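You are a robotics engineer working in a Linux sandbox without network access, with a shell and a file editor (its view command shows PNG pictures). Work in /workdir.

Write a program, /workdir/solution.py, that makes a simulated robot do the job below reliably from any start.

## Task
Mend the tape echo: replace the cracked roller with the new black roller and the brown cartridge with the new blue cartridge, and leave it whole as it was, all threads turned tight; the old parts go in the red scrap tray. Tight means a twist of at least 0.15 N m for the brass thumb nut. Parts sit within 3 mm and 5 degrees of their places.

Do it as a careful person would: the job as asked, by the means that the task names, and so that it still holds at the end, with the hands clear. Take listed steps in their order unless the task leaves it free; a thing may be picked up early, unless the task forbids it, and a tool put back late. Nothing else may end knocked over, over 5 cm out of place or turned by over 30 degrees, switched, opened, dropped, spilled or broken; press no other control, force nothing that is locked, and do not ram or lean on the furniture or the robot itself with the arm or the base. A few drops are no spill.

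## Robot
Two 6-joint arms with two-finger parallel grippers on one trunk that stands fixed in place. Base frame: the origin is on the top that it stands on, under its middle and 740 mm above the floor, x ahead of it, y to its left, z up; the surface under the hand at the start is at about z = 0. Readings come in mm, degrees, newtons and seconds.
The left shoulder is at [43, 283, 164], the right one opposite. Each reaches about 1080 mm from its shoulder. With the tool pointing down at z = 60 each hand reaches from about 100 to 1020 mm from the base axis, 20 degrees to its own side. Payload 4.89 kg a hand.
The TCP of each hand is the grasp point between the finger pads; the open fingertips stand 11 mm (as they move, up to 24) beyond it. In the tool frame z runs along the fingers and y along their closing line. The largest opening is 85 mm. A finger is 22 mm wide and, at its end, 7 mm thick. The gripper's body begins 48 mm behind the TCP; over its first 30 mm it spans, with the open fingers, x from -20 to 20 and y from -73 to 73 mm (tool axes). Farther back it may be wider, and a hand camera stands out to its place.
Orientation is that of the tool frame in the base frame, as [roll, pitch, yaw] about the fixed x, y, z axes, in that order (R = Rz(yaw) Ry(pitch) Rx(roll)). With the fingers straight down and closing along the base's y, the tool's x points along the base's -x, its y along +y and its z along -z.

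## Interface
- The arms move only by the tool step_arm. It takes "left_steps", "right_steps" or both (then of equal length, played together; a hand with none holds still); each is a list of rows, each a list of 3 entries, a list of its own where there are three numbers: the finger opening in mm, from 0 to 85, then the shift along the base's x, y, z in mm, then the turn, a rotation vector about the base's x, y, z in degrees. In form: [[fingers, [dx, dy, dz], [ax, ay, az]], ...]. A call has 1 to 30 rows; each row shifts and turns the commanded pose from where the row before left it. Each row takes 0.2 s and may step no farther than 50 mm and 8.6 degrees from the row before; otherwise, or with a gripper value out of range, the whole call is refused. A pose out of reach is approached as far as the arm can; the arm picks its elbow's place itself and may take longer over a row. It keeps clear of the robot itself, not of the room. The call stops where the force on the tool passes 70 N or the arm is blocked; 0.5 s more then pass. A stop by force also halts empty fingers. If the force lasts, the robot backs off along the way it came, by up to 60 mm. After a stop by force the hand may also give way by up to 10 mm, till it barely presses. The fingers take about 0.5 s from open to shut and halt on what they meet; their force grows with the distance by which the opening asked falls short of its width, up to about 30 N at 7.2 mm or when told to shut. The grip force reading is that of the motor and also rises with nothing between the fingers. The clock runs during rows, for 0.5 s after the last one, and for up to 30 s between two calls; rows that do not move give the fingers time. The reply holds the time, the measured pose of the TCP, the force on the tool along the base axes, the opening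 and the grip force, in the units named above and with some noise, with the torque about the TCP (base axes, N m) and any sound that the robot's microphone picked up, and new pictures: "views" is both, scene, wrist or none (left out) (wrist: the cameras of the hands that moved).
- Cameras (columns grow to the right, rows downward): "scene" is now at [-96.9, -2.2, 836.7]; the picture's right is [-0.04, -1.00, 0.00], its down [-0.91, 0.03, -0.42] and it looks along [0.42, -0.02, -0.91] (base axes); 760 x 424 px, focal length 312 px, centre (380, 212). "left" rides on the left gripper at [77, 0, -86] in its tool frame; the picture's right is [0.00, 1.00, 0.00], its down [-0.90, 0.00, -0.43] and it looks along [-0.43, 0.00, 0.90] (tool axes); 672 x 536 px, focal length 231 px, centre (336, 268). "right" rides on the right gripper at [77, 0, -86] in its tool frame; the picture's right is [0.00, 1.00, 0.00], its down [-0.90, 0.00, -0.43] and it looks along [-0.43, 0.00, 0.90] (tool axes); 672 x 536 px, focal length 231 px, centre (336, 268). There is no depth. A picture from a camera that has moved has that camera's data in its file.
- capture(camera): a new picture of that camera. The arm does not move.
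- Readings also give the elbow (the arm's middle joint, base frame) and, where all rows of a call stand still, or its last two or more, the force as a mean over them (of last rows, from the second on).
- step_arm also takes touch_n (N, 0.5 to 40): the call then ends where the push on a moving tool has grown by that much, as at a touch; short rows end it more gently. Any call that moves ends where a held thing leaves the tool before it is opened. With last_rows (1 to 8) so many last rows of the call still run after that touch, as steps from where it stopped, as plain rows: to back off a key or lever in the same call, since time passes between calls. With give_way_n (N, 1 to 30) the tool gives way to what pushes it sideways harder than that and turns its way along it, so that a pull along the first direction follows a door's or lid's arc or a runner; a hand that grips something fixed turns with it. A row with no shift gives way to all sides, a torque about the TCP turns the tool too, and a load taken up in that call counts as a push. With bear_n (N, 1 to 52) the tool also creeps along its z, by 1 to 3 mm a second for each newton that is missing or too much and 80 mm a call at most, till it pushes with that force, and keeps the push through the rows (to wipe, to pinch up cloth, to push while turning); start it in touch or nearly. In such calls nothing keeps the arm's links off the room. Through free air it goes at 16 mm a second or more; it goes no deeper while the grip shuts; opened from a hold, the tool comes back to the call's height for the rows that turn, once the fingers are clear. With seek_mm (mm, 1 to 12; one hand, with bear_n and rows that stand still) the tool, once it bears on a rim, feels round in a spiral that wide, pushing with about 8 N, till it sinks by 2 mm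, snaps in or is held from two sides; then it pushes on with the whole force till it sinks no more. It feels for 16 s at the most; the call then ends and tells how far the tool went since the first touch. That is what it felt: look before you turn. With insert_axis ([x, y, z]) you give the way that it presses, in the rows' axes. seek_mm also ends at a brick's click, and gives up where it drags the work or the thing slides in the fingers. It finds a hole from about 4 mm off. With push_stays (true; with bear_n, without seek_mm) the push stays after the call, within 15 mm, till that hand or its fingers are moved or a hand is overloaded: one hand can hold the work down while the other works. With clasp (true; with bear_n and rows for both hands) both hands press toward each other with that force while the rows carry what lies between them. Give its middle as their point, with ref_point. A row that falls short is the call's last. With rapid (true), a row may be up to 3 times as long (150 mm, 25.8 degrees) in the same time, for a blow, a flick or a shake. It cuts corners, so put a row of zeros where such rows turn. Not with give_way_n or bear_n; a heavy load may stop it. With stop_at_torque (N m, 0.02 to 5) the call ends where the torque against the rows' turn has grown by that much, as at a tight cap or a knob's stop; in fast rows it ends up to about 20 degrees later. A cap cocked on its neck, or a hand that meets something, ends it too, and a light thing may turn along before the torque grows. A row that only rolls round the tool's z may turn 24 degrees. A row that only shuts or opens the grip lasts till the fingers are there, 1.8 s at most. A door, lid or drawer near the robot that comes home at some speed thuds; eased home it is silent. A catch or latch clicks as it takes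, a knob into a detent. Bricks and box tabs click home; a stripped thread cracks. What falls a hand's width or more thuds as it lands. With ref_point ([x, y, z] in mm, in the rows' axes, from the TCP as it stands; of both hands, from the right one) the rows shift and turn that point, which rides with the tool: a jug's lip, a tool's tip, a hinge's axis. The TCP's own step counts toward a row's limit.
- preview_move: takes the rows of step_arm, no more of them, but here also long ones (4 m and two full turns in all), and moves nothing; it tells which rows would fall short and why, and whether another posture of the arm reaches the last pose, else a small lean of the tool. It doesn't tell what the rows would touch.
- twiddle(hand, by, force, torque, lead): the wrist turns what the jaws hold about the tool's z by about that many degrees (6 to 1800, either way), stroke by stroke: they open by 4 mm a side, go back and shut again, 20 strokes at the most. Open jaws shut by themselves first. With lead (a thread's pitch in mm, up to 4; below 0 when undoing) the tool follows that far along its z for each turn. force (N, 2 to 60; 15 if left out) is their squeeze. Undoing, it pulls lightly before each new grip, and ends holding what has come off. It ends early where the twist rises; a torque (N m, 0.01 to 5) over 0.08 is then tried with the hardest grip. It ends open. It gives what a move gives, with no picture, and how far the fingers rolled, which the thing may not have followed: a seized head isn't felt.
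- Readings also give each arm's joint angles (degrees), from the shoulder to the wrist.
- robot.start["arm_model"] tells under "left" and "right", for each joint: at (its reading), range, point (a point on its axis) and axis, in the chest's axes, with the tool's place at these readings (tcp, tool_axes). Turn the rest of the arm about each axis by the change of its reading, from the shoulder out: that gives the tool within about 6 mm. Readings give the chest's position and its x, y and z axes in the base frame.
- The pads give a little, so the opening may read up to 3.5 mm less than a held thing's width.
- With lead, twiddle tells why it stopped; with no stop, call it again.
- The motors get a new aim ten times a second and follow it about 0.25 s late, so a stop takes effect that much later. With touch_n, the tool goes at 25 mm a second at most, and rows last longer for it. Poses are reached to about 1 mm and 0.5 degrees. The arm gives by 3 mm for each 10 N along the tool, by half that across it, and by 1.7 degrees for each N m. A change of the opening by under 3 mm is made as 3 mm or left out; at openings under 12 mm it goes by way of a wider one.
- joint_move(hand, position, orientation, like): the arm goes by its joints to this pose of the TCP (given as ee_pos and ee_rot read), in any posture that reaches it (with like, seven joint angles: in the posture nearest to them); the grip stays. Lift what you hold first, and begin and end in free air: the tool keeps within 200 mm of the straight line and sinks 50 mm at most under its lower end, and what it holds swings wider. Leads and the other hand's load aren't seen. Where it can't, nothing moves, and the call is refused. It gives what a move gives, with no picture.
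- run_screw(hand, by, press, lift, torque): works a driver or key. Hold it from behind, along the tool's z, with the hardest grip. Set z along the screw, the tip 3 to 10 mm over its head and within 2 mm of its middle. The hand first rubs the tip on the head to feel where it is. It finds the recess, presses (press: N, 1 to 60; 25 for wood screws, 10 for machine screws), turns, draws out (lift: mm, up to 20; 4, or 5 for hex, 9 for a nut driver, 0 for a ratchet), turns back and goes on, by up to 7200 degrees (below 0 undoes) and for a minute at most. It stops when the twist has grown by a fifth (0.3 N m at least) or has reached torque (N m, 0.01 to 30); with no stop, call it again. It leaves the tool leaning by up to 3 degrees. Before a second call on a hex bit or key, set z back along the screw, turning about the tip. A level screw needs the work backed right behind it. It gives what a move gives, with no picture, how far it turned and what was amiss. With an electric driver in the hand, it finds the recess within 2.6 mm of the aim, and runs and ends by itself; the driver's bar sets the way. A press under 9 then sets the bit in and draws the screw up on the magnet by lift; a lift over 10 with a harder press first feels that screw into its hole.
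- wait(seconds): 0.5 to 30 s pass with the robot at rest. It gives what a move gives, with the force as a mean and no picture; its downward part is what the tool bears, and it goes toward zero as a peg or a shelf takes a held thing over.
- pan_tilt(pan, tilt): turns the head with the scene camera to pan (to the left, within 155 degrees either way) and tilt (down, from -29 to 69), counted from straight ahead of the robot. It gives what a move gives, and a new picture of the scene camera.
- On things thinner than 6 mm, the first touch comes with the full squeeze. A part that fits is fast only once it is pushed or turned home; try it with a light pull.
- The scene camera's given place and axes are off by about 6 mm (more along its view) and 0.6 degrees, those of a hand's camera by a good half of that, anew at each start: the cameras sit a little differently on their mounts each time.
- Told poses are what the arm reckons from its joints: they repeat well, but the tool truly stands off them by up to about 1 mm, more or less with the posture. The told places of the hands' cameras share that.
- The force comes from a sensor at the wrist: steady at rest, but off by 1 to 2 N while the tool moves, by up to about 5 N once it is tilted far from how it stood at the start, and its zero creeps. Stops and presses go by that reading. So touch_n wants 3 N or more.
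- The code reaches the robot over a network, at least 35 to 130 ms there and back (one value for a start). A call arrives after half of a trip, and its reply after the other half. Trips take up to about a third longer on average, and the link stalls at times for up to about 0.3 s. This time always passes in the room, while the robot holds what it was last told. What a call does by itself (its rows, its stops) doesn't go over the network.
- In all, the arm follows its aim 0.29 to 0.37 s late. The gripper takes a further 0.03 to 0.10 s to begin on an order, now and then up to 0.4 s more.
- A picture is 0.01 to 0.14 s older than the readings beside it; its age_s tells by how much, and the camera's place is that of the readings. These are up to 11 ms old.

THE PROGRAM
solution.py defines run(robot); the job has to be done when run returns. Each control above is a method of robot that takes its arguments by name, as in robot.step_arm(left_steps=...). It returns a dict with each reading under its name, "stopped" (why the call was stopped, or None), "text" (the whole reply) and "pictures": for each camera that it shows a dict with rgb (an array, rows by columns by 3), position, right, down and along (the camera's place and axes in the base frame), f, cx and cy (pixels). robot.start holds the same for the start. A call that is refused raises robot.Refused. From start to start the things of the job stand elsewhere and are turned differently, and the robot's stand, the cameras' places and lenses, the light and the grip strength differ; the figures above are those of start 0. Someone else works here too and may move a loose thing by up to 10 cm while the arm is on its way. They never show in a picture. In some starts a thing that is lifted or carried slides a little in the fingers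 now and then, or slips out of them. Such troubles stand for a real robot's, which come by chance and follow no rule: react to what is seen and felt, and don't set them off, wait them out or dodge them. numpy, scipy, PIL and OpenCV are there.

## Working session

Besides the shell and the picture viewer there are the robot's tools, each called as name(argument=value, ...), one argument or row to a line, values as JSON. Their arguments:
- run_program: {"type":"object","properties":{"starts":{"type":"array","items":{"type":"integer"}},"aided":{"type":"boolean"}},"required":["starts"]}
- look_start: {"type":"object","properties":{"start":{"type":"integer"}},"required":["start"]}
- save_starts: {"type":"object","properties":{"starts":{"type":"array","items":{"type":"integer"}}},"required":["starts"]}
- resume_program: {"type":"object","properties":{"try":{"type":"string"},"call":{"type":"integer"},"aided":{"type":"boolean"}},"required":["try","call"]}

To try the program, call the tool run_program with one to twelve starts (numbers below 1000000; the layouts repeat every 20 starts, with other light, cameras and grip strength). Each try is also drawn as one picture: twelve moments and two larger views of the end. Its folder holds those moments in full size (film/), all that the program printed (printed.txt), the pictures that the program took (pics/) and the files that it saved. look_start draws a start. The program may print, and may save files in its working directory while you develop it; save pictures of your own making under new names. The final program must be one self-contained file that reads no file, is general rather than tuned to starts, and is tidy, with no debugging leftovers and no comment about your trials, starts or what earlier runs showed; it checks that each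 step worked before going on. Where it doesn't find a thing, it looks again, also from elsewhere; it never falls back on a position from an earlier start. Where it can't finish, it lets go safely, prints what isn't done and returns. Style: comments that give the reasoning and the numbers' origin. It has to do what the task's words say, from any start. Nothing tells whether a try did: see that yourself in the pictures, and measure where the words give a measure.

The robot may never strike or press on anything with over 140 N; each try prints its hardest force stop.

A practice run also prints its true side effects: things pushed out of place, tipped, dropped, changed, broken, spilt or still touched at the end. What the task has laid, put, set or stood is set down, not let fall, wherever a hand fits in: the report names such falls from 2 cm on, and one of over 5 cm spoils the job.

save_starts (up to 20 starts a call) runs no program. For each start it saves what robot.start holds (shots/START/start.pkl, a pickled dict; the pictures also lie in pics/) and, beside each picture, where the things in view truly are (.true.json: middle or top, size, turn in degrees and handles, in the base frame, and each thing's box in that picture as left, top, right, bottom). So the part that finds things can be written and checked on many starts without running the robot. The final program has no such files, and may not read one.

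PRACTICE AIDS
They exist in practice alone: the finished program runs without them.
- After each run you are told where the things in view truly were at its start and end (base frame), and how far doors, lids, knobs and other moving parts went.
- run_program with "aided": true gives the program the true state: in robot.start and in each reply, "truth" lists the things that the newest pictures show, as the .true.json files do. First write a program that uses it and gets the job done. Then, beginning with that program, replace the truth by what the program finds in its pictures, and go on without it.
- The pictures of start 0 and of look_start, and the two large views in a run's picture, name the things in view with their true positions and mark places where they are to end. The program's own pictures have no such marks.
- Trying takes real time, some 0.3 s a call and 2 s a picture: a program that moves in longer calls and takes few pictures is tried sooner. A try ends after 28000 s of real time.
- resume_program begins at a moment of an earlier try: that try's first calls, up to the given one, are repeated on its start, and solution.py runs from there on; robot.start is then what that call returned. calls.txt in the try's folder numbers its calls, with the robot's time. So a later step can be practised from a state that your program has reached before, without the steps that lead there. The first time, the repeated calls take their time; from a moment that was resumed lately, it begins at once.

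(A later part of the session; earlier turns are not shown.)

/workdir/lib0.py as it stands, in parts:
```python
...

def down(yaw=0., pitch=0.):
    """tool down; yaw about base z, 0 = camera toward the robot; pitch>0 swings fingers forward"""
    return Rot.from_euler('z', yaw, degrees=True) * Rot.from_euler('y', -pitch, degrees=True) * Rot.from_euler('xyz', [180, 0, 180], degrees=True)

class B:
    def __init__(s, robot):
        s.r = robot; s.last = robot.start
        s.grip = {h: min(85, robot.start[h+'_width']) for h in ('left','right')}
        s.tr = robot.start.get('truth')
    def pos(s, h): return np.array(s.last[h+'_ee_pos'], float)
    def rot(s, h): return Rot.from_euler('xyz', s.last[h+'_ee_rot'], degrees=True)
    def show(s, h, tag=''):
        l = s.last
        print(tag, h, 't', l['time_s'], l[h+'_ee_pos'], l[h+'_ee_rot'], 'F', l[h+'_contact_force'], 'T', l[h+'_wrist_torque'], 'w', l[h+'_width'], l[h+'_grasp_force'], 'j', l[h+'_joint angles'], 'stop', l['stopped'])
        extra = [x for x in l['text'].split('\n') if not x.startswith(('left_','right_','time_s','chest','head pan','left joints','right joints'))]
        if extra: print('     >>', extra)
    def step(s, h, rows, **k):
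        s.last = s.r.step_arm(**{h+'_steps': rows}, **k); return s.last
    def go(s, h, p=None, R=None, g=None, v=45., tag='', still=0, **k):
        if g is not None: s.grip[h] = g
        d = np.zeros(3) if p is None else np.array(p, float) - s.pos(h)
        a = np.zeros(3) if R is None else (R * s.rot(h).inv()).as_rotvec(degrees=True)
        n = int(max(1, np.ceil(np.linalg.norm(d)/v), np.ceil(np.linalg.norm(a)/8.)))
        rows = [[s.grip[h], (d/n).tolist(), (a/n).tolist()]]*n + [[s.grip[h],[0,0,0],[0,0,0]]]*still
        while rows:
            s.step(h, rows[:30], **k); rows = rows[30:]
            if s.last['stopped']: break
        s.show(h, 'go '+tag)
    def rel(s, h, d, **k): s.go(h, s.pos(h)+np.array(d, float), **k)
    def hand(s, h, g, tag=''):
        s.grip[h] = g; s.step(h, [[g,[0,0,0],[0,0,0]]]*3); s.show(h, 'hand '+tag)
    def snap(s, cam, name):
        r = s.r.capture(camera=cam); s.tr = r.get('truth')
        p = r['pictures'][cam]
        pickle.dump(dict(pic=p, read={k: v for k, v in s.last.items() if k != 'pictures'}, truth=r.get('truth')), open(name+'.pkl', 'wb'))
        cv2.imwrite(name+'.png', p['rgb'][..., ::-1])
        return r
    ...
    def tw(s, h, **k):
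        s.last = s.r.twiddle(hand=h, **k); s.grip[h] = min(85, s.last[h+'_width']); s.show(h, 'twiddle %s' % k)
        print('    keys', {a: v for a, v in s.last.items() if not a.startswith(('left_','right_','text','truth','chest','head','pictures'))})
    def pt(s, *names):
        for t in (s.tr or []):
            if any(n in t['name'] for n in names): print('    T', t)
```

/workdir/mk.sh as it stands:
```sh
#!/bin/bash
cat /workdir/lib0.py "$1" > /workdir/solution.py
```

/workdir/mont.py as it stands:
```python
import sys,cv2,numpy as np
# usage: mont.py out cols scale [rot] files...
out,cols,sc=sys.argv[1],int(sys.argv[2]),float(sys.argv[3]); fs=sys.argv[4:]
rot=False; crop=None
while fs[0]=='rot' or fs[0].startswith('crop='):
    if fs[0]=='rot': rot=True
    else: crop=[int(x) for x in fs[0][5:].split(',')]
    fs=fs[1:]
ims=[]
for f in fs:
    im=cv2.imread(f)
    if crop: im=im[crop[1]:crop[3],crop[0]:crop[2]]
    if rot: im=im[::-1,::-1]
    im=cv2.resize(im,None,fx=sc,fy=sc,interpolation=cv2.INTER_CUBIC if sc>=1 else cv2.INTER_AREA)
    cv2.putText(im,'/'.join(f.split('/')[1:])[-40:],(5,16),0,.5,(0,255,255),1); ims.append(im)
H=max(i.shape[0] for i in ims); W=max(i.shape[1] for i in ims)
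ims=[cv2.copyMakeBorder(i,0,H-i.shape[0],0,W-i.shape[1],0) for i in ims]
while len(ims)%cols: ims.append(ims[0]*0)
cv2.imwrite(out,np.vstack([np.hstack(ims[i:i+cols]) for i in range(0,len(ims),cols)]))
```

```bash
cd /workdir; R=$(ls -d runs/* | tail -1); echo $R; cat $R/printed.txt | sed 's/ j \[[^]]*\]//'; cat $R/calls.txt | tail -12
```

```text
runs/004_start0
go  right t 2.1 [449.7, -400.4, 330.3] [179.7, 0.1, 179.9] F [0.2, -0.7, -0.5] T [0.09, 0.03, -0.03] w 85.2 0.0 stop None
go  left t 3.4 [400.0, 200.2, 329.8] [179.9, 0.2, -180.0] F [0.4, 0.1, 0.3] T [0.0, 0.05, 0.01] w 85.2 0.1 stop None
go  left t 5.7 [420.5, 149.5, 60.6] [179.9, -0.1, 179.9] F [0.2, 0.1, 0.5] T [0.0, 0.02, 0.01] w 85.2 0.0 stop None
go  left t 7.2 [419.8, 150.9, 31.7] [180.0, 0.0, 179.9] F [0.3, -0.2, 0.1] T [0.05, 0.02, 0.0] w 85.2 0.0 stop None
go touch 85 left t 10.5 [420.2, 149.5, 10.7] [180.0, 0.0, 179.9] F [-0.1, -0.3, 0.8] T [0.05, -0.03, 0.0] w 85.2 0.8 stop stopped in row 13 (left hand): the force on the tool changed by as much as was asked; the commanded pose now lies on the row's line, as far along as the tool got
     >> ["stopped in row 13 (left hand): the force on the tool changed by as much as was asked; the commanded pose now lies on the row's line, as far along as the tool got"]
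wait left t 11.6 [420.2, 149.5, 10.7] [180.0, 0.0, 179.9] F [-0.3, -0.2, 0.7] T [0.04, -0.04, 0.01] w 85.2 0.2 stop None
go  left t 13.5 [419.8, 149.5, 31.6] [180.0, 0.0, 179.9] F [0.3, -0.1, -0.7] T [0.03, 0.02, -0.01] w 70.8 0.0 stop None
go touch 70 left t 16.2 [419.8, 149.5, 15.9] [180.0, 0.0, 179.9] F [-0.3, 0.0, 0.5] T [0.02, -0.03, 0.0] w 70.8 0.1 stop stopped in row 11 (left hand): the force on the tool changed by as much as was asked; the commanded pose now lies on the row's line, as far along as the tool got
     >> ["stopped in row 11 (left hand): the force on the tool changed by as much as was asked; the commanded pose now lies on the row's line, as far along as the tool got"]
wait left t 17.4 [419.9, 149.5, 15.9] [180.0, 0.0, 179.9] F [-0.7, 0.1, 0.1] T [0.02, -0.08, -0.01] w 70.8 0.7 stop None
go  left t 19.0 [420.0, 150.7, 31.9] [-180.0, 0.0, -179.9] F [0.0, 0.0, -0.5] T [0.01, -0.01, -0.01] w 55.6 0.0 stop None
go touch 55 left t 21.3 [419.8, 150.8, 19.9] [-180.0, 0.0, -179.9] F [-0.1, -0.1, 1.1] T [0.02, 0.0, 0.01] w 55.6 0.2 stop stopped in row 9 (left hand): the force on the tool changed by as much as was asked; the commanded pose now lies on the row's line, as far along as the tool got
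     >> ["stopped in row 9 (left hand): the force on the tool changed by as much as was asked; the commanded pose now lies on the row's line, as far along as the tool got"]
wait left t 22.4 [419.9, 150.8, 19.9] [-180.0, 0.0, -179.9] F [-0.2, 0.0, 0.6] T [0.01, -0.02, 0.01] w 55.6 0.0 stop None
go  left t 23.9 [420.0, 149.5, 31.7] [-180.0, 0.0, -179.9] F [0.1, -0.1, 0.0] T [0.04, 0.01, -0.01] w 40.4 0.1 stop None
go touch 40 left t 25.9 [419.9, 149.5, 22.2] [-180.0, 0.0, -179.9] F [-0.3, 0.0, 1.0] T [0.01, -0.05, -0.01] w 40.4 0.2 stop stopped in row 7 (left hand): the force on the tool changed by as much as was asked; the commanded pose now lies on the row's line, as far along as the tool got
     >> ["stopped in row 7 (left hand): the force on the tool changed by as much as was asked; the commanded pose now lies on the row's line, as far along as the tool got"]
wait left t 27.0 [419.9, 149.5, 22.3] [-180.0, 0.0, -179.9] F [0.0, -0.2, 0.6] T [0.04, -0.03, -0.01] w 40.4 0.1 stop None
go  left t 28.6 [419.8, 149.7, 31.8] [-180.0, 0.0, -179.9] F [-0.2, -0.2, -0.8] T [0.04, -0.01, -0.04] w 26.4 0.1 stop None
go touch 26 left t 30.5 [420.2, 149.7, 23.7] [-180.0, 0.0, -179.9] F [0.3, -0.3, 0.8] T [0.05, 0.04, 0.0] w 26.4 0.1 stop stopped in row 7 (left hand): the force on the tool changed by as much as was asked; the commanded pose now lies on the row's line, as far along as the tool got
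     >> ["stopped in row 7 (left hand): the force on the tool changed by as much as was asked; the commanded pose now lies on the row's line, as far along as the tool got"]
wait left t 31.6 [420.2, 149.7, 23.7] [-180.0, 0.0, -179.9] F [0.2, -0.4, 0.7] T [0.08, 0.03, 0.0] w 26.4 0.2 stop None
go  left t 33.1 [419.9, 150.6, 32.0] [-180.0, 0.0, -179.9] F [-0.1, 0.2, -0.6] T [0.0, -0.02, 0.0] w 12.4 0.1 stop None
go touch 12 left t 35.0 [419.9, 150.6, 24.3] [-180.0, 0.0, -179.9] F [0.1, 0.1, 0.6] T [0.0, 0.02, 0.0] w 12.4 0.1 stop stopped in row 6 (left hand): the force on the tool changed by as much as was asked; the commanded pose now lies on the row's line, as far along as the tool got
     >> ["stopped in row 6 (left hand): the force on the tool changed by as much as was asked; the commanded pose now lies on the row's line, as far along as the tool got"]
wait left t 36.1 [419.9, 150.6, 24.3] [-180.0, 0.0, -179.9] F [0.5, 0.0, 0.5] T [0.01, 0.06, 0.0] w 12.4 0.1 stop None
go  left t 37.6 [419.9, 149.8, 31.7] [-180.0, 0.0, -179.9] F [0.4, 0.2, -0.6] T [-0.02, 0.05, 0.0] w 0.0 23.4 stop None
go touch 0 left t 39.5 [419.8, 149.8, 23.7] [-180.0, 0.0, -179.9] F [0.0, 0.0, 1.1] T [0.01, -0.03, 0.0] w 0.0 23.5 stop stopped in row 7 (left hand): the force on the tool changed by as much as was asked; the commanded pose now lies on the row's line, as far along as the tool got
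     >> ["stopped in row 7 (left hand): the force on the tool changed by as much as was asked; the commanded pose now lies on the row's line, as far along as the tool got"]
wait left t 40.6 [419.8, 149.8, 23.7] [-180.0, 0.0, -179.9] F [0.0, -0.1, 0.4] T [0.0, -0.02, -0.01] w 0.0 23.0 stop None
go  left t 42.1 [419.5, 150.3, 200.5] [-180.0, 0.1, -179.9] F [0.0, -0.2, -0.5] T [0.04, 0.0, -0.03] w 44.8 0.1 stop None
go  left t 43.6 [296.3, 98.6, 180.0] [-179.8, -0.1, 179.6] F [0.5, 0.0, 0.2] T [0.04, 0.07, 0.01] w 44.8 0.1 stop None
go  left t 44.5 [295.6, 98.8, 143.2] [179.8, -0.3, -179.9] F [0.1, 0.1, 0.5] T [0.03, 0.01, 0.01] w 44.8 0.0 stop None
go  left t 45.4 [296.4, 99.0, 142.5] [-179.7, 0.2, -179.9] F [-0.1, -0.3, 0.1] T [0.08, -0.03, 0.01] w 44.8 0.1 stop None
hand  left t 47.0 [296.5, 99.5, 142.9] [-179.8, 0.3, -179.8] F [-0.7, 0.3, 1.1] T [0.06, -0.11, 0.07] w 25.6 29.3 stop None
twiddle {'by': -360, 'force': 30, 'lead': -1.0} left t 90.7 [295.6, 99.7, 143.8] [-180.0, 0.6, 179.0] F [0.2, -0.3, -0.2] T [0.08, 0.01, 0.0] w 39.2 0.1 stop None
     >> ['fingers rolled: -360.0', 'strokes: 5']
    keys {'stopped': None, 'time_s': 90.7, 'fingers rolled': -360.0, 'strokes': 5}
    T {'name': 'brass thumb nut', 'centre': [296.0, 99.0, 123.0], 'size': [26.0, 26.0, 13.0], 'yaw': -113.0, 'tilt': 0, 'foot_top_z': [117.0, 130.0]}
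    T {'name': 'brass thumb nut', 'centre': [277.0, -70.0, 122.0], 'size': [26.0, 26.0, 13.0], 'yaw': -96.0, 'tilt': 0, 'foot_top_z': [116.0, 129.0]}
twiddle {'by': -360, 'force': 30, 'lead': -1.0} left t 127.3 [295.1, 99.6, 144.4] [179.8, 1.0, 179.0] F [0.1, -0.1, -0.3] T [0.04, 0.01, -0.02] w 36.4 0.1 stop None
     >> ['fingers rolled: -360.0', 'strokes: 4']
    keys {'stopped': None, 'time_s': 127.3, 'fingers rolled': -360.0, 'strokes': 4}
    T {'name': 'brass thumb nut', 'centre': [295.0, 99.0, 124.0], 'size': [26.0, 26.0, 13.0], 'yaw': -113.0, 'tilt': 0, 'foot_top_z': [118.0, 131.0]}
    T {'name': 'brass thumb nut', 'centre': [277.0, -70.0, 122.0], 'size': [26.0, 26.0, 13.0], 'yaw': -96.0, 'tilt': 0, 'foot_top_z': [116.0, 129.0]}
twiddle {'by': -360, 'force': 30, 'lead': -1.0} left t 165.1 [295.0, 99.6, 145.8] [179.4, 1.3, 179.1] F [0.1, -0.1, -0.5] T [0.04, -0.01, 0.0] w 36.4 0.0 stop None
     >> ['fingers rolled: -360.0', 'strokes: 4']
    keys {'stopped': None, 'time_s': 165.1, 'fingers rolled': -360.0, 'strokes': 4}
    T {'name': 'brass thumb nut', 'centre': [295.0, 99.0, 125.0], 'size': [26.0, 26.0, 13.0], 'yaw': -114.0, 'tilt': 0, 'foot_top_z': [118.0, 131.0]}
    T {'name': 'brass thumb nut', 'centre': [277.0, -70.0, 122.0], 'size': [26.0, 26.0, 13.0], 'yaw': -96.0, 'tilt': 0, 'foot_top_z': [116.0, 129.0]}
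26 43.6 s step_arm
27 44.5 s step_arm
28 45.4 s step_arm
29 45.5 s capture
30 47.0 s step_arm
31 47.1 s capture
32 90.7 s twiddle
33 90.9 s capture
34 127.3 s twiddle
35 127.4 s capture
36 165.1 s twiddle
37 165.2 s capture
```

```bash
cd /workdir; python3 - <<'EOF'
s=open('lib0.py').read()
s=s.replace("def down(","_log=open('log.txt','w')\n_print=print\ndef print(*a): _print(*a,file=_log,flush=True)\n\ndef down(",1)
s=s.replace("'j', l[h+'_joint angles'], 'stop', l['stopped'])","'stop', str(l['stopped'])[:100])")
s=s.replace("'right joints')","'right joints','stopped in')")
s=s.replace("        print('    keys', {a: v for a, v in s.last.items() if not a.startswith(('left_','right_','text','truth','chest','head','pictures'))})\n","")
open('lib0.py','w').write(s)
EOF
cat > e3.py <<'EOF'

def run(robot):
    b = B(robot) if 'left_ee_pos' in robot.start else None
    L='left'
    for i in range(4):
        b.tw(L, by=-1080, force=30, lead=-1.0); b.snap(L,'a%d'%i); b.pt('nut')
        if b.last[L+'_grasp_force']>3: break
    # controller test on right arm
    R='right'
    cum=np.zeros(3); p0=b.pos(R)
    for d in [[0,0,0],[0,.3,0],[0,.3,0],[0,.3,0],[0,.3,0],[0,-.3,0],[0,-.3,0],[0,-.3,0],[0,-.3,0],[0,-.3,0],[0,5,0],[0,0,0],[0,-5,0],[0,0,0],[.3,0,0],[.3,0,0],[.3,0,0],[-.3,0,0],[-.3,0,0],[-.3,0,0],[0,0,-30],[0,0,0],[0,0,30],[0,0,0],[30,0,0],[0,0,0],[-30,0,0],[0,0,0]]:
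        b.step(R,[[85,d,[0,0,0]]]); cum+=d
        print(d, np.round(b.pos(R)-p0-cum,2), b.last['right_ee_rot'], b.last['time_s'])
EOF
./mk.sh e3.py
```

```text
(no output)
```

resume_program(
  try="004_start0",
  call=36,
  aided=true,
)

```text
start 0: the program ran to its end; ended at 287 s after 32 calls; force stops 0; side effects: cover nut is still touched; picture: runs/005_start0/film.png
truly, at the start (base frame, mm): green tape echo middle [259.0, 18.0, 65.0], turned -96.0 degrees; new black roller middle [379.0, 260.0, 15.0], turned -101.0 degrees; blue cartridge middle [300.0, 354.0, 17.0], turned -74.0 degrees; cream head cover middle [287.0, 15.0, 107.0], turned -96.0 degrees; brass thumb nut middle [296.0, 99.0, 122.0], turned -96.0 degrees; brass thumb nut middle [277.0, -70.0, 122.0], turned -96.0 degrees; scrap tray top [314.0, -225.0, 4.0], turned -99.0 degrees; tape echo leaflet middle [580.0, 30.0, 133.0], turned -90.0 degrees; green t-shirt middle [566.0, -347.0, 34.0], its own corners (two of the hem, then the upper outer ends) [[497.0, -347.0, 2.0], [554.0, -347.0, 1.0], [594.0, -441.0, 1.0], [507.0, -265.0, 5.0]], the middle of its top edge [657.0, -353.0, 2.0], 21% lying open; red scrap tray middle [314.0, -225.0, 13.0], turned -99.0 degrees; napkin middle [582.0, 412.0, 18.0], its own corners [[606.0, 521.0, 1.0], [562.0, 439.0, 2.0], [546.0, 280.0, 1.0], [634.0, 389.0, 1.0]], 26% lying open; spares board middle [347.0, 288.0, 4.0], turned -97.0 degrees
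truly, at the end (base frame, mm): green tape echo middle [258.0, 18.0, 65.0], turned -96.0 degrees; new black roller middle [379.0, 260.0, 15.0], turned -101.0 degrees; blue cartridge middle [300.0, 354.0, 17.0], turned -74.0 degrees; cream head cover middle [286.0, 15.0, 107.0], turned -96.0 degrees; brass thumb nut middle [295.0, 100.0, 132.0], turned 7.0 degrees; brass thumb nut middle [277.0, -69.0, 122.0], turned -96.0 degrees; scrap tray top [314.0, -225.0, 4.0], turned -99.0 degrees; spares board middle [347.0, 288.0, 4.0], turned -97.0 degrees; tape echo leaflet middle [580.0, 30.0, 133.0], turned -90.0 degrees; green t-shirt middle [566.0, -347.0, 34.0], its own corners (two of the hem, then the upper outer ends) [[497.0, -347.0, 2.0], [554.0, -347.0, 1.0], [594.0, -441.0, 1.0], [507.0, -265.0, 5.0]], the middle of its top edge [657.0, -353.0, 2.0], 21% lying open; red scrap tray middle [314.0, -225.0, 13.0], turned -99.0 degrees; napkin middle [582.0, 412.0, 18.0], its own corners [[606.0, 521.0, 1.0], [562.0, 439.0, 2.0], [546.0, 280.0, 1.0], [634.0, 389.0, 1.0]], 26% lying open
```

```bash
cd /workdir; R=$(ls -d runs/* | tail -1); echo $R; cat $R/log.txt
```

```text
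runs/005_start0
twiddle {'by': -1080, 'force': 30, 'lead': -1.0} left t 230.9 [294.9, 99.8, 147.9] [-178.9, -0.1, -60.6] F [0.2, -0.1, -0.5] T [0.06, 0.01, 0.0] w 36.4 0.1 stop None
     >> ['fingers rolled: -840.0', 'strokes: 6']
    T {'name': 'brass thumb nut', 'centre': [295.0, 100.0, 127.0], 'size': [26.0, 26.0, 13.0], 'yaw': 7.0, 'tilt': 0, 'foot_top_z': [120.0, 133.0]}
    T {'name': 'brass thumb nut', 'centre': [277.0, -69.0, 122.0], 'size': [26.0, 26.0, 13.0], 'yaw': -96.0, 'tilt': 0, 'foot_top_z': [116.0, 129.0]}
twiddle {'by': -1080, 'force': 30, 'lead': -1.0} left t 262.0 [295.0, 99.9, 154.2] [-179.2, 0.2, -60.9] F [-0.3, -0.5, -1.3] T [0.11, -0.05, 0.0] w 24.0 30.3 stop it has come off its thread and is still held
     >> ['fingers rolled: -360.0', 'strokes: 3', 'stopped: it has come off its thread and is still held']
    T {'name': 'brass thumb nut', 'centre': [295.0, 100.0, 133.0], 'size': [26.0, 26.0, 13.0], 'yaw': 7.0, 'tilt': 2, 'foot_top_z': [126.0, 140.0]}
    T {'name': 'brass thumb nut', 'centre': [277.0, -69.0, 122.0], 'size': [26.0, 26.0, 13.0], 'yaw': -96.0, 'tilt': 0, 'foot_top_z': [116.0, 129.0]}
[0, 0, 0] [ 0.   0.  -0.1] [179.9, 0.0, 179.9] 263.1
[0, 0.3, 0] [ 0.  -0.3  0. ] [179.9, 0.0, 179.9] 264.0
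[0, 0.3, 0] [ 0.  -0.6 -0.1] [179.9, 0.0, 179.9] 264.9
[0, 0.3, 0] [0.2 0.  0.1] [179.9, 0.0, 179.9] 265.8
[0, 0.3, 0] [ 0.2 -0.3  0.1] [179.9, 0.0, 179.9] 266.7
[0, -0.3, 0] [0.2 0.  0.1] [179.9, 0.0, 179.9] 267.6
[0, -0.3, 0] [0.2 0.3 0.1] [179.9, 0.0, 179.9] 268.5
[0, -0.3, 0] [ 0.  -0.3  0. ] [179.9, 0.0, 179.9] 269.4
[0, -0.3, 0] [0. 0. 0.] [179.9, 0.0, 179.9] 270.3
[0, -0.3, 0] [0.  0.3 0. ] [179.9, 0.0, 179.9] 271.2
[0, 5, 0] [ 0.1 -0.1 -0.1] [179.9, 0.0, 179.9] 272.1
[0, 0, 0] [ 0.1 -0.1 -0.1] [179.9, 0.0, 179.9] 272.9
[0, -5, 0] [ 0.   0.2 -0.2] [179.9, 0.0, 179.9] 273.8
[0, 0, 0] [ 0.   0.2 -0.2] [179.9, 0.0, 179.9] 274.7
[0.3, 0, 0] [-0.3  0.2 -0.1] [179.9, 0.0, 179.9] 275.6
[0.3, 0, 0] [-0.6  0.2 -0.2] [179.9, 0.0, 179.9] 276.5
[0.3, 0, 0] [0.  0.3 0.1] [179.9, 0.0, 179.9] 277.4
[-0.3, 0, 0] [0.2 0.3 0.1] [179.9, 0.0, 179.9] 278.3
[-0.3, 0, 0] [-0.2  0.2  0. ] [179.9, 0.0, 179.9] 279.2
[-0.3, 0, 0] [0.1 0.2 0. ] [179.9, 0.0, 179.9] 280.1
[0, 0, -30] [0.2 0.4 0.1] [179.9, 0.0, 179.9] 281.0
[0, 0, 0] [0.2 0.4 0.3] [179.9, 0.0, 179.9] 281.9
[0, 0, 30] [0.4 0.3 0. ] [179.9, 0.1, 179.9] 282.8
[0, 0, 0] [0.  0.5 0. ] [179.9, 0.0, 179.9] 283.7
[30, 0, 0] [ 0.4  0.4 -0.2] [179.9, -0.1, 179.9] 284.6
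[0, 0, 0] [ 0.1  0.3 -0.2] [179.9, 0.0, 179.9] 285.4
[-30, 0, 0] [0.  0.1 0. ] [179.9, 0.1, 179.9] 286.4
[0, 0, 0] [0.4 0.2 0. ] [179.9, 0.0, 179.9] 287.3
```

```bash
cd /workdir; python3 - <<'EOF'
s=open('lib0.py').read()
s=s.replace("s.tr = robot.start.get('truth')","s.tr = robot.start.get('truth'); s.cmd={}; s.sync('left'); s.sync('right')\n    def sync(s,h): s.cmd[h]=(s.pos(h), s.rot(h))")
s=s.replace("""        s.last = s.r.step_arm(**{h+'_steps': rows}, **k); return s.last""","""        s.last = s.r.step_arm(**{h+'_steps': rows}, **k)
        p,R=s.cmd[h]
        for r in rows: p=p+np.array(r[1]); R=Rot.from_rotvec(r[2],degrees=True)*R
        s.cmd[h]=(p,R)
        if s.last['stopped'] or 'bear_n' in k or 'give_way_n' in k: s.sync(h)
        return s.last""")
s=s.replace("np.array(p, float) - s.pos(h)","np.array(p, float) - s.cmd[h][0]").replace("(R * s.rot(h).inv())","(R * s.cmd[h][1].inv())")
s=s.replace("s.go(h, s.pos(h)+np.array(d, float), **k)","s.go(h, s.cmd[h][0]+np.array(d, float), **k)")
s=s.replace("s.grip[h] = min(85, s.last[h+'_width']); s.show(h, 'twiddle","s.grip[h] = 0 if s.last[h+'_grasp_force']>5 else min(85, s.last[h+'_width']); s.sync(h); s.show(h, 'twiddle")
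s=s.replace("s.grip = {h: min(85, robot.start[h+'_width']) for","s.grip = {h: 0 if robot.start[h+'_grasp_force']>5 else min(85, robot.start[h+'_width']) for")
open('lib0.py','w').write(s)
EOF
cat runs/005_start0/calls.txt | head -45 | tail -12
cat > e4.py <<'EOF'

def run(robot):
    b = B(robot)
    L='left'
    b.rel(L,[0,0,40]); b.go(L,None,down(0)); b.snap(L,'held_nut'); b.pt('nut')
    b.go(L,[420,150,195]); b.go(L,[420,150,40]); b.go(L,[420,150,20],v=2,touch_n=4); b.hand(L,40); b.rel(L,[0,0,25]); b.snap(L,'nut_table'); b.pt('nut')
    b.go(L,[420,150,200]); b.go(L,[295,99,160]); b.snap(L,'stud')
    b.go(L,[295,99,180]); b.go(L,[277,-69,180]); b.go(L,[277,-69,142.5],still=1)
    for i in range(5):
        b.tw(L, by=-1800, force=30, lead=-1.0); b.snap(L,'a%d'%i); b.pt('nut')
        if b.last[L+'_grasp_force']>5: break
    b.rel(L,[0,0,40]); b.go(L,None,down(0))
    b.go(L,[420,90,195]); b.go(L,[420,90,40]); b.go(L,[420,90,20],v=2,touch_n=4); b.hand(L,40); b.rel(L,[0,0,25]); b.snap(L,'nut_table2'); b.pt('nut')
    b.go(L,[420,90,200]); b.go(L,[286,15,180],down(-6)); b.snap(L,'cover0')
    b.go(L,[286,15,143],still=1); b.hand(L,0); b.snap(L,'cover1')
    b.rel(L,[0,0,10],v=3,still=3); b.rel(L,[0,0,50],v=10,still=3); b.snap(L,'cover2'); b.pt('cover')
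EOF
./mk.sh e4.py
```

```text
34 127.3 s twiddle
35 127.4 s capture
36 165.1 s twiddle
37 230.9 s twiddle
38 231.0 s capture
39 262.0 s twiddle
40 262.2 s capture
41 263.1 s step_arm
42 264.0 s step_arm
43 264.9 s step_arm
44 265.8 s step_arm
45 266.7 s step_arm
```

resume_program(
  try="005_start0",
  call=39,
  aided=true,
)

```text
start 0: the program ran to its end; ended at 495 s after 38 calls; force stops 0; side effects: none; picture: runs/006_start0/film.png
truly, at the start (base frame, mm): green tape echo middle [259.0, 18.0, 65.0], turned -96.0 degrees; new black roller middle [379.0, 260.0, 15.0], turned -101.0 degrees; blue cartridge middle [300.0, 354.0, 17.0], turned -74.0 degrees; cream head cover middle [287.0, 15.0, 107.0], turned -96.0 degrees; brass thumb nut middle [296.0, 99.0, 122.0], turned -96.0 degrees; brass thumb nut middle [277.0, -70.0, 122.0], turned -96.0 degrees; scrap tray top [314.0, -225.0, 4.0], turned -99.0 degrees; tape echo leaflet middle [580.0, 30.0, 133.0], turned -90.0 degrees; green t-shirt middle [566.0, -347.0, 34.0], its own corners (two of the hem, then the upper outer ends) [[497.0, -347.0, 2.0], [554.0, -347.0, 1.0], [594.0, -441.0, 1.0], [507.0, -265.0, 5.0]], the middle of its top edge [657.0, -353.0, 2.0], 21% lying open; red scrap tray middle [314.0, -225.0, 13.0], turned -99.0 degrees; napkin middle [582.0, 412.0, 18.0], its own corners [[606.0, 521.0, 1.0], [562.0, 439.0, 2.0], [546.0, 280.0, 1.0], [634.0, 389.0, 1.0]], 26% lying open; spares board middle [347.0, 288.0, 4.0], turned -97.0 degrees
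truly, at the end (base frame, mm): green tape echo middle [258.0, 18.0, 65.0], turned -96.0 degrees; new black roller middle [379.0, 260.0, 15.0], turned -101.0 degrees; blue cartridge middle [300.0, 354.0, 17.0], turned -74.0 degrees; cream head cover middle [286.0, 15.0, 107.0], turned -96.0 degrees; brass thumb nut middle [420.0, 150.0, 7.0], turned -112.0 degrees; brass thumb nut middle [421.0, 89.0, 7.0], turned -112.0 degrees; scrap tray top [314.0, -225.0, 4.0], turned -99.0 degrees; tape echo leaflet middle [580.0, 30.0, 133.0], turned -90.0 degrees; red scrap tray middle [314.0, -225.0, 13.0], turned -99.0 degrees; green t-shirt middle [566.0, -347.0, 34.0], its own corners (two of the hem, then the upper outer ends) [[497.0, -347.0, 2.0], [554.0, -347.0, 1.0], [594.0, -441.0, 1.0], [507.0, -265.0, 5.0]], the middle of its top edge [657.0, -353.0, 2.0], 21% lying open; spares board middle [347.0, 288.0, 4.0], turned -97.0 degrees
```

```bash
cd /workdir; R=$(ls -d runs/* | tail -1); echo $R; cat $R/log.txt; tail -4 $R/calls.txt; python3 mont.py v/a.png 3 2 crop=190,170,490,420 $R/held_nut.png $R/nut_table.png $R/stud.png $R/cover0.png $R/cover1.png $R/cover2.png
```

```text
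runs/006_start0
go  left t 262.9 [294.7, 99.8, 194.1] [-179.2, 0.2, -60.9] F [0.3, -0.5, -1.3] T [0.1, 0.04, 0.0] w 24.0 29.4 stop None
go  left t 266.7 [294.8, 99.7, 194.4] [-179.9, 0.0, -179.6] F [0.9, -0.4, -0.8] T [0.09, 0.11, 0.0] w 24.0 29.6 stop None
    T {'name': 'brass thumb nut', 'centre': [295.0, 99.0, 173.0], 'size': [26.0, 26.0, 13.0], 'yaw': -112.0, 'tilt': 2, 'foot_top_z': [166.0, 180.0]}
    T {'name': 'brass thumb nut', 'centre': [277.0, -69.0, 122.0], 'size': [26.0, 26.0, 13.0], 'yaw': -96.0, 'tilt': 0, 'foot_top_z': [116.0, 129.0]}
go  left t 268.3 [419.9, 150.5, 195.3] [-179.9, 0.1, -179.7] F [-0.4, -0.7, -1.3] T [0.12, -0.05, 0.02] w 24.0 29.8 stop None
go  left t 269.8 [419.8, 150.5, 40.0] [-179.9, 0.1, -179.7] F [0.2, 0.0, -0.7] T [0.02, 0.03, 0.02] w 24.0 30.2 stop None
go  left t 272.1 [420.0, 150.0, 28.4] [-179.9, 0.0, -179.7] F [0.0, -0.3, 0.0] T [0.08, 0.0, 0.01] w 24.0 30.0 stop stopped in row 9 (left hand): the force on the tool changed by as much as was asked; the commanded p
hand  left t 273.7 [420.1, 150.0, 28.4] [-179.9, 0.0, -179.7] F [0.3, -0.2, -0.4] T [0.09, 0.03, 0.02] w 40.4 0.2 stop None
go  left t 274.6 [419.7, 150.5, 53.4] [-179.9, 0.1, -179.7] F [0.8, -0.4, -0.9] T [0.08, 0.11, 0.01] w 40.4 0.0 stop None
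    T {'name': 'brass thumb nut', 'centre': [420.0, 150.0, 7.0], 'size': [26.0, 26.0, 13.0], 'yaw': -112.0, 'tilt': 0, 'foot_top_z': [0.0, 13.0]}
    T {'name': 'brass thumb nut', 'centre': [277.0, -69.0, 122.0], 'size': [26.0, 26.0, 13.0], 'yaw': -96.0, 'tilt': 0, 'foot_top_z': [116.0, 129.0]}
go  left t 276.2 [419.4, 150.6, 199.9] [-179.9, 0.1, -179.7] F [0.4, -0.1, -0.9] T [0.06, 0.06, 0.0] w 40.4 0.1 stop None
go  left t 277.7 [294.6, 98.7, 159.5] [-180.0, 0.2, -179.6] F [1.0, -0.3, -0.5] T [0.08, 0.16, 0.02] w 40.4 0.0 stop None
go  left t 278.7 [295.0, 99.3, 179.7] [-179.9, 0.1, -179.7] F [0.5, -0.3, -0.9] T [0.06, 0.06, -0.01] w 40.4 0.2 stop None
go  left t 280.2 [276.8, -69.1, 179.7] [179.8, 0.1, -179.7] F [0.3, 0.0, -0.8] T [0.03, 0.04, -0.01] w 40.4 0.1 stop None
go  left t 281.3 [277.3, -69.0, 142.0] [-179.9, 0.0, -179.7] F [0.4, -0.1, -0.3] T [0.06, 0.05, 0.02] w 40.4 0.1 stop None
twiddle {'by': -1800, 'force': 30, 'lead': -1.0} left t 352.5 [277.3, -69.2, 143.8] [-179.7, 0.4, -80.0] F [0.5, -0.3, -0.8] T [0.06, 0.07, -0.02] w 39.2 0.0 stop None
     >> ['fingers rolled: -821.0', 'strokes: 6']
    T {'name': 'brass thumb nut', 'centre': [420.0, 150.0, 7.0], 'size': [26.0, 26.0, 13.0], 'yaw': -112.0, 'tilt': 0, 'foot_top_z': [0.0, 13.0]}
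    T {'name': 'brass thumb nut', 'centre': [277.0, -69.0, 124.0], 'size': [26.0, 26.0, 13.0], 'yaw': -12.0, 'tilt': 0, 'foot_top_z': [118.0, 131.0]}
twiddle {'by': -1800, 'force': 30, 'lead': -1.0} left t 427.6 [277.4, -68.7, 147.9] [179.4, 0.9, -79.8] F [0.2, -1.3, -0.6] T [0.22, 0.04, 0.01] w 36.4 0.0 stop None
     >> ['fingers rolled: -900.0', 'strokes: 6']
    T {'name': 'brass thumb nut', 'centre': [420.0, 150.0, 7.0], 'size': [26.0, 26.0, 13.0], 'yaw': -112.0, 'tilt': 0, 'foot_top_z': [0.0, 13.0]}
    T {'name': 'brass thumb nut', 'centre': [277.0, -70.0, 126.0], 'size': [26.0, 26.0, 13.0], 'yaw': 168.0, 'tilt': 0, 'foot_top_z': [120.0, 133.0]}
twiddle {'by': -1800, 'force': 30, 'lead': -1.0} left t 473.4 [277.2, -69.7, 154.1] [179.1, 0.8, -80.0] F [0.4, -0.8, -1.0] T [0.16, 0.06, 0.0] w 24.0 29.9 stop it has come off its thread and is still held
     >> ['fingers rolled: -540.0', 'strokes: 4', 'stopped: it has come off its thread and is still held']
    T {'name': 'brass thumb nut', 'centre': [420.0, 150.0, 7.0], 'size': [26.0, 26.0, 13.0], 'yaw': -112.0, 'tilt': 0, 'foot_top_z': [0.0, 13.0]}
    T {'name': 'brass thumb nut', 'centre': [277.0, -70.0, 132.0], 'size': [26.0, 26.0, 13.0], 'yaw': -13.0, 'tilt': 2, 'foot_top_z': [125.0, 139.0]}
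go  left t 474.4 [277.2, -69.8, 194.4] [179.1, 0.8, -80.0] F [0.3, -0.7, -0.8] T [0.13, 0.06, 0.0] w 24.0 30.1 stop None
go  left t 477.7 [277.2, -69.9, 194.7] [180.0, 0.2, -180.0] F [0.5, -0.6, -0.8] T [0.12, 0.07, 0.01] w 24.0 29.9 stop None
go  left t 479.4 [420.8, 89.8, 195.2] [179.9, 0.2, -179.9] F [0.3, -1.4, -0.6] T [0.23, 0.05, 0.01] w 24.0 30.2 stop None
go  left t 480.9 [420.2, 90.2, 39.5] [179.9, 0.2, -179.9] F [0.5, -1.1, -0.2] T [0.19, 0.08, 0.02] w 24.0 29.9 stop None
go  left t 482.7 [420.2, 89.0, 33.5] [179.9, 0.3, -179.9] F [0.5, -1.0, -0.8] T [0.19, 0.08, 0.02] w 24.0 29.7 stop stopped in row 6 (left hand): the force on the tool changed by as much as was asked; the commanded p
hand  left t 484.2 [420.1, 90.0, 33.4] [179.9, 0.2, -179.9] F [0.4, -0.8, -0.4] T [0.14, 0.06, 0.02] w 40.4 0.0 stop None
go  left t 485.1 [420.3, 89.8, 58.1] [179.9, 0.3, -179.9] F [0.3, -0.7, -0.2] T [0.15, 0.05, -0.01] w 40.4 0.1 stop None
    T {'name': 'brass thumb nut', 'centre': [420.0, 150.0, 7.0], 'size': [26.0, 26.0, 13.0], 'yaw': -112.0, 'tilt': 0, 'foot_top_z': [0.0, 13.0]}
    T {'name': 'brass thumb nut', 'centre': [421.0, 89.0, 7.0], 'size': [26.0, 26.0, 13.0], 'yaw': -112.0, 'tilt': 0, 'foot_top_z': [0.0, 13.0]}
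go  left t 486.8 [419.8, 91.1, 199.6] [180.0, 0.3, -179.9] F [0.4, -1.5, -0.5] T [0.26, 0.08, 0.01] w 40.4 0.1 stop None
go  left t 488.3 [285.5, 15.0, 179.4] [180.0, 0.0, 174.2] F [0.4, -1.1, -0.2] T [0.2, 0.07, 0.0] w 40.4 0.1 stop None
go  left t 489.5 [286.0, 15.2, 143.2] [-179.8, -0.2, 174.2] F [0.4, -1.0, 0.1] T [0.18, 0.09, 0.02] w 40.4 0.0 stop None
hand  left t 491.2 [286.0, 15.3, 143.1] [-179.7, -0.2, 174.2] F [0.2, -0.9, 0.3] T [0.07, 0.03, 0.01] w 22.0 30.1 stop None
go  left t 493.4 [286.5, 15.2, 152.9] [-179.8, -0.2, 174.2] F [0.4, -1.3, -2.1] T [0.22, 0.06, 0.0] w 22.0 29.6 stop None
go  left t 495.0 [286.1, 15.6, 201.4] [-179.8, -0.2, 174.2] F [0.2, -1.2, -0.5] T [0.21, 0.05, 0.01] w 0.0 22.2 stop stopped in row 6 (left hand): the held thing left the tool; the commanded pose is now the measured o
    T {'name': 'cream head cover', 'centre': [286.0, 15.0, 107.0], 'size': [200.0, 100.0, 54.0], 'yaw': -96.0, 'tilt': 0, 'foot_top_z': [80.0, 134.0]}
74 491.3 s capture
75 493.4 s step_arm
76 495.0 s step_arm
77 495.1 s capture
```

View /workdir/v/a.png

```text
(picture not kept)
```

```bash
cd /workdir; cat lib0.py; tail -12 runs/006_start0/calls.txt
cat > e5.py <<'EOF'

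def run(robot):
    b = B(robot)
    L='left'
    b.last=robot.wait(seconds=0.5); b.show(L,'w')
    for i in range(14):
        b.rel(L,[0,0,3 if i<6 else 6],v=3,still=2); b.snap(L,'c%d'%i); b.pt('cover')
        if b.last[L+'_width']<5: break
EOF
./mk.sh e5.py
```

```text
import numpy as np, cv2, json, pickle
from scipy.spatial.transform import Rotation as Rot

_log=open('log.txt','w')
_print=print
def print(*a): _print(*a,file=_log,flush=True)

def down(yaw=0., pitch=0.):
    """tool down; yaw about base z, 0 = camera toward the robot; pitch>0 swings fingers forward"""
    return Rot.from_euler('z', yaw, degrees=True) * Rot.from_euler('y', -pitch, degrees=True) * Rot.from_euler('xyz', [180, 0, 180], degrees=True)

class B:
    def __init__(s, robot):
        s.r = robot; s.last = robot.start
        s.grip = {h: 0 if robot.start[h+'_grasp_force']>5 else min(85, robot.start[h+'_width']) for h in ('left','right')}
        s.tr = robot.start.get('truth'); s.cmd={}; s.sync('left'); s.sync('right')
    def sync(s,h): s.cmd[h]=(s.pos(h), s.rot(h))
    def pos(s, h): return np.array(s.last[h+'_ee_pos'], float)
    def rot(s, h): return Rot.from_euler('xyz', s.last[h+'_ee_rot'], degrees=True)
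    def show(s, h, tag=''):
        l = s.last
        print(tag, h, 't', l['time_s'], l[h+'_ee_pos'], l[h+'_ee_rot'], 'F', l[h+'_contact_force'], 'T', l[h+'_wrist_torque'], 'w', l[h+'_width'], l[h+'_grasp_force'], 'stop', str(l['stopped'])[:100])
        extra = [x for x in l['text'].split('\n') if not x.startswith(('left_','right_','time_s','chest','head pan','left joints','right joints','stopped in'))]
        if extra: print('     >>', extra)
    def step(s, h, rows, **k):
        s.last = s.r.step_arm(**{h+'_steps': rows}, **k)
        p,R=s.cmd[h]
        for r in rows: p=p+np.array(r[1]); R=Rot.from_rotvec(r[2],degrees=True)*R
        s.cmd[h]=(p,R)
        if s.last['stopped'] or 'bear_n' in k or 'give_way_n' in k: s.sync(h)
        return s.last
    def go(s, h, p=None, R=None, g=None, v=45., tag='', still=0, **k):
        if g is not None: s.grip[h] = g
        d = np.zeros(3) if p is None else np.array(p, float) - s.cmd[h][0]
        a = np.zeros(3) if R is None else (R * s.cmd[h][1].inv()).as_rotvec(degrees=True)
        n = int(max(1, np.ceil(np.linalg.norm(d)/v), np.ceil(np.linalg.norm(a)/8.)))
        rows = [[s.grip[h], (d/n).tolist(), (a/n).tolist()]]*n + [[s.grip[h],[0,0,0],[0,0,0]]]*still
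        while rows:
            s.step(h, rows[:30], **k); rows = rows[30:]
            if s.last['stopped']: break
        s.show(h, 'go '+tag)
    def rel(s, h, d, **k): s.go(h, s.cmd[h][0]+np.array(d, float), **k)
    def hand(s, h, g, tag=''):
        s.grip[h] = g; s.step(h, [[g,[0,0,0],[0,0,0]]]*3); s.show(h, 'hand '+tag)
    def snap(s, cam, name):
        r = s.r.capture(camera=cam); s.tr = r.get('truth')
        p = r['pictures'][cam]
        pickle.dump(dict(pic=p, read={k: v for k, v in s.last.items() if k != 'pictures'}, truth=r.get('truth')), open(name+'.pkl', 'wb'))
        cv2.imwrite(name+'.png', p['rgb'][..., ::-1])
        return r
    def truth(s, name):
        return [t for t in (s.tr or []) if name in t['name']]

    def tw(s, h, **k):
        s.last = s.r.twiddle(hand=h, **k); s.grip[h] = 0 if s.last[h+'_grasp_force']>5 else min(85, s.last[h+'_width']); s.sync(h); s.show(h, 'twiddle %s' % k)
    def pt(s, *names):
        for t in (s.tr or []):
            if any(n in t['name'] for n in names): print('    T', t)
66 484.2 s step_arm
67 485.1 s step_arm
68 485.2 s capture
69 486.8 s step_arm
70 488.3 s step_arm
71 488.4 s capture
72 489.5 s step_arm
73 491.2 s step_arm
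74 491.3 s capture
75 493.4 s step_arm
76 495.0 s step_arm
77 495.1 s capture
```

resume_program(
  try="006_start0",
  call=73,
  aided=true,
)

```text
start 0: the program ran to its end; ended at 514 s after 29 calls; force stops 0; side effects: echo cover is still touched; picture: runs/007_start0/film.png
truly, at the start (base frame, mm): green tape echo middle [259.0, 18.0, 65.0], turned -96.0 degrees; new black roller middle [379.0, 260.0, 15.0], turned -101.0 degrees; blue cartridge middle [300.0, 354.0, 17.0], turned -74.0 degrees; cream head cover middle [287.0, 15.0, 107.0], turned -96.0 degrees; brass thumb nut middle [296.0, 99.0, 122.0], turned -96.0 degrees; brass thumb nut middle [277.0, -70.0, 122.0], turned -96.0 degrees; scrap tray top [314.0, -225.0, 4.0], turned -99.0 degrees; tape echo leaflet middle [580.0, 30.0, 133.0], turned -90.0 degrees; green t-shirt middle [566.0, -347.0, 34.0], its own corners (two of the hem, then the upper outer ends) [[497.0, -347.0, 2.0], [554.0, -347.0, 1.0], [594.0, -441.0, 1.0], [507.0, -265.0, 5.0]], the middle of its top edge [657.0, -353.0, 2.0], 21% lying open; red scrap tray middle [314.0, -225.0, 13.0], turned -99.0 degrees; napkin middle [582.0, 412.0, 18.0], its own corners [[606.0, 521.0, 1.0], [562.0, 439.0, 2.0], [546.0, 280.0, 1.0], [634.0, 389.0, 1.0]], 26% lying open; spares board middle [347.0, 288.0, 4.0], turned -97.0 degrees
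truly, at the end (base frame, mm): green tape echo middle [258.0, 18.0, 65.0], turned -96.0 degrees; new black roller middle [379.0, 260.0, 15.0], turned -101.0 degrees; blue cartridge middle [300.0, 354.0, 17.0], turned -74.0 degrees; cream head cover middle [287.0, 15.0, 172.0], turned -101.0 degrees; brass thumb nut middle [420.0, 150.0, 7.0], turned -112.0 degrees; brass thumb nut middle [421.0, 89.0, 7.0], turned -112.0 degrees; cracked roller middle [265.0, -21.0, 90.0], turned -96.0 degrees; brown cartridge middle [289.0, 47.0, 90.0], turned -96.0 degrees; scrap tray top [314.0, -225.0, 4.0], turned -99.0 degrees; tape echo leaflet middle [580.0, 30.0, 133.0], turned -90.0 degrees; red scrap tray middle [314.0, -225.0, 13.0], turned -99.0 degrees; green t-shirt middle [566.0, -347.0, 34.0], its own corners (two of the hem, then the upper outer ends) [[497.0, -347.0, 2.0], [554.0, -347.0, 1.0], [594.0, -441.0, 1.0], [507.0, -265.0, 5.0]], the middle of its top edge [657.0, -353.0, 2.0], 21% lying open; spares board middle [347.0, 288.0, 4.0], turned -97.0 degrees
```

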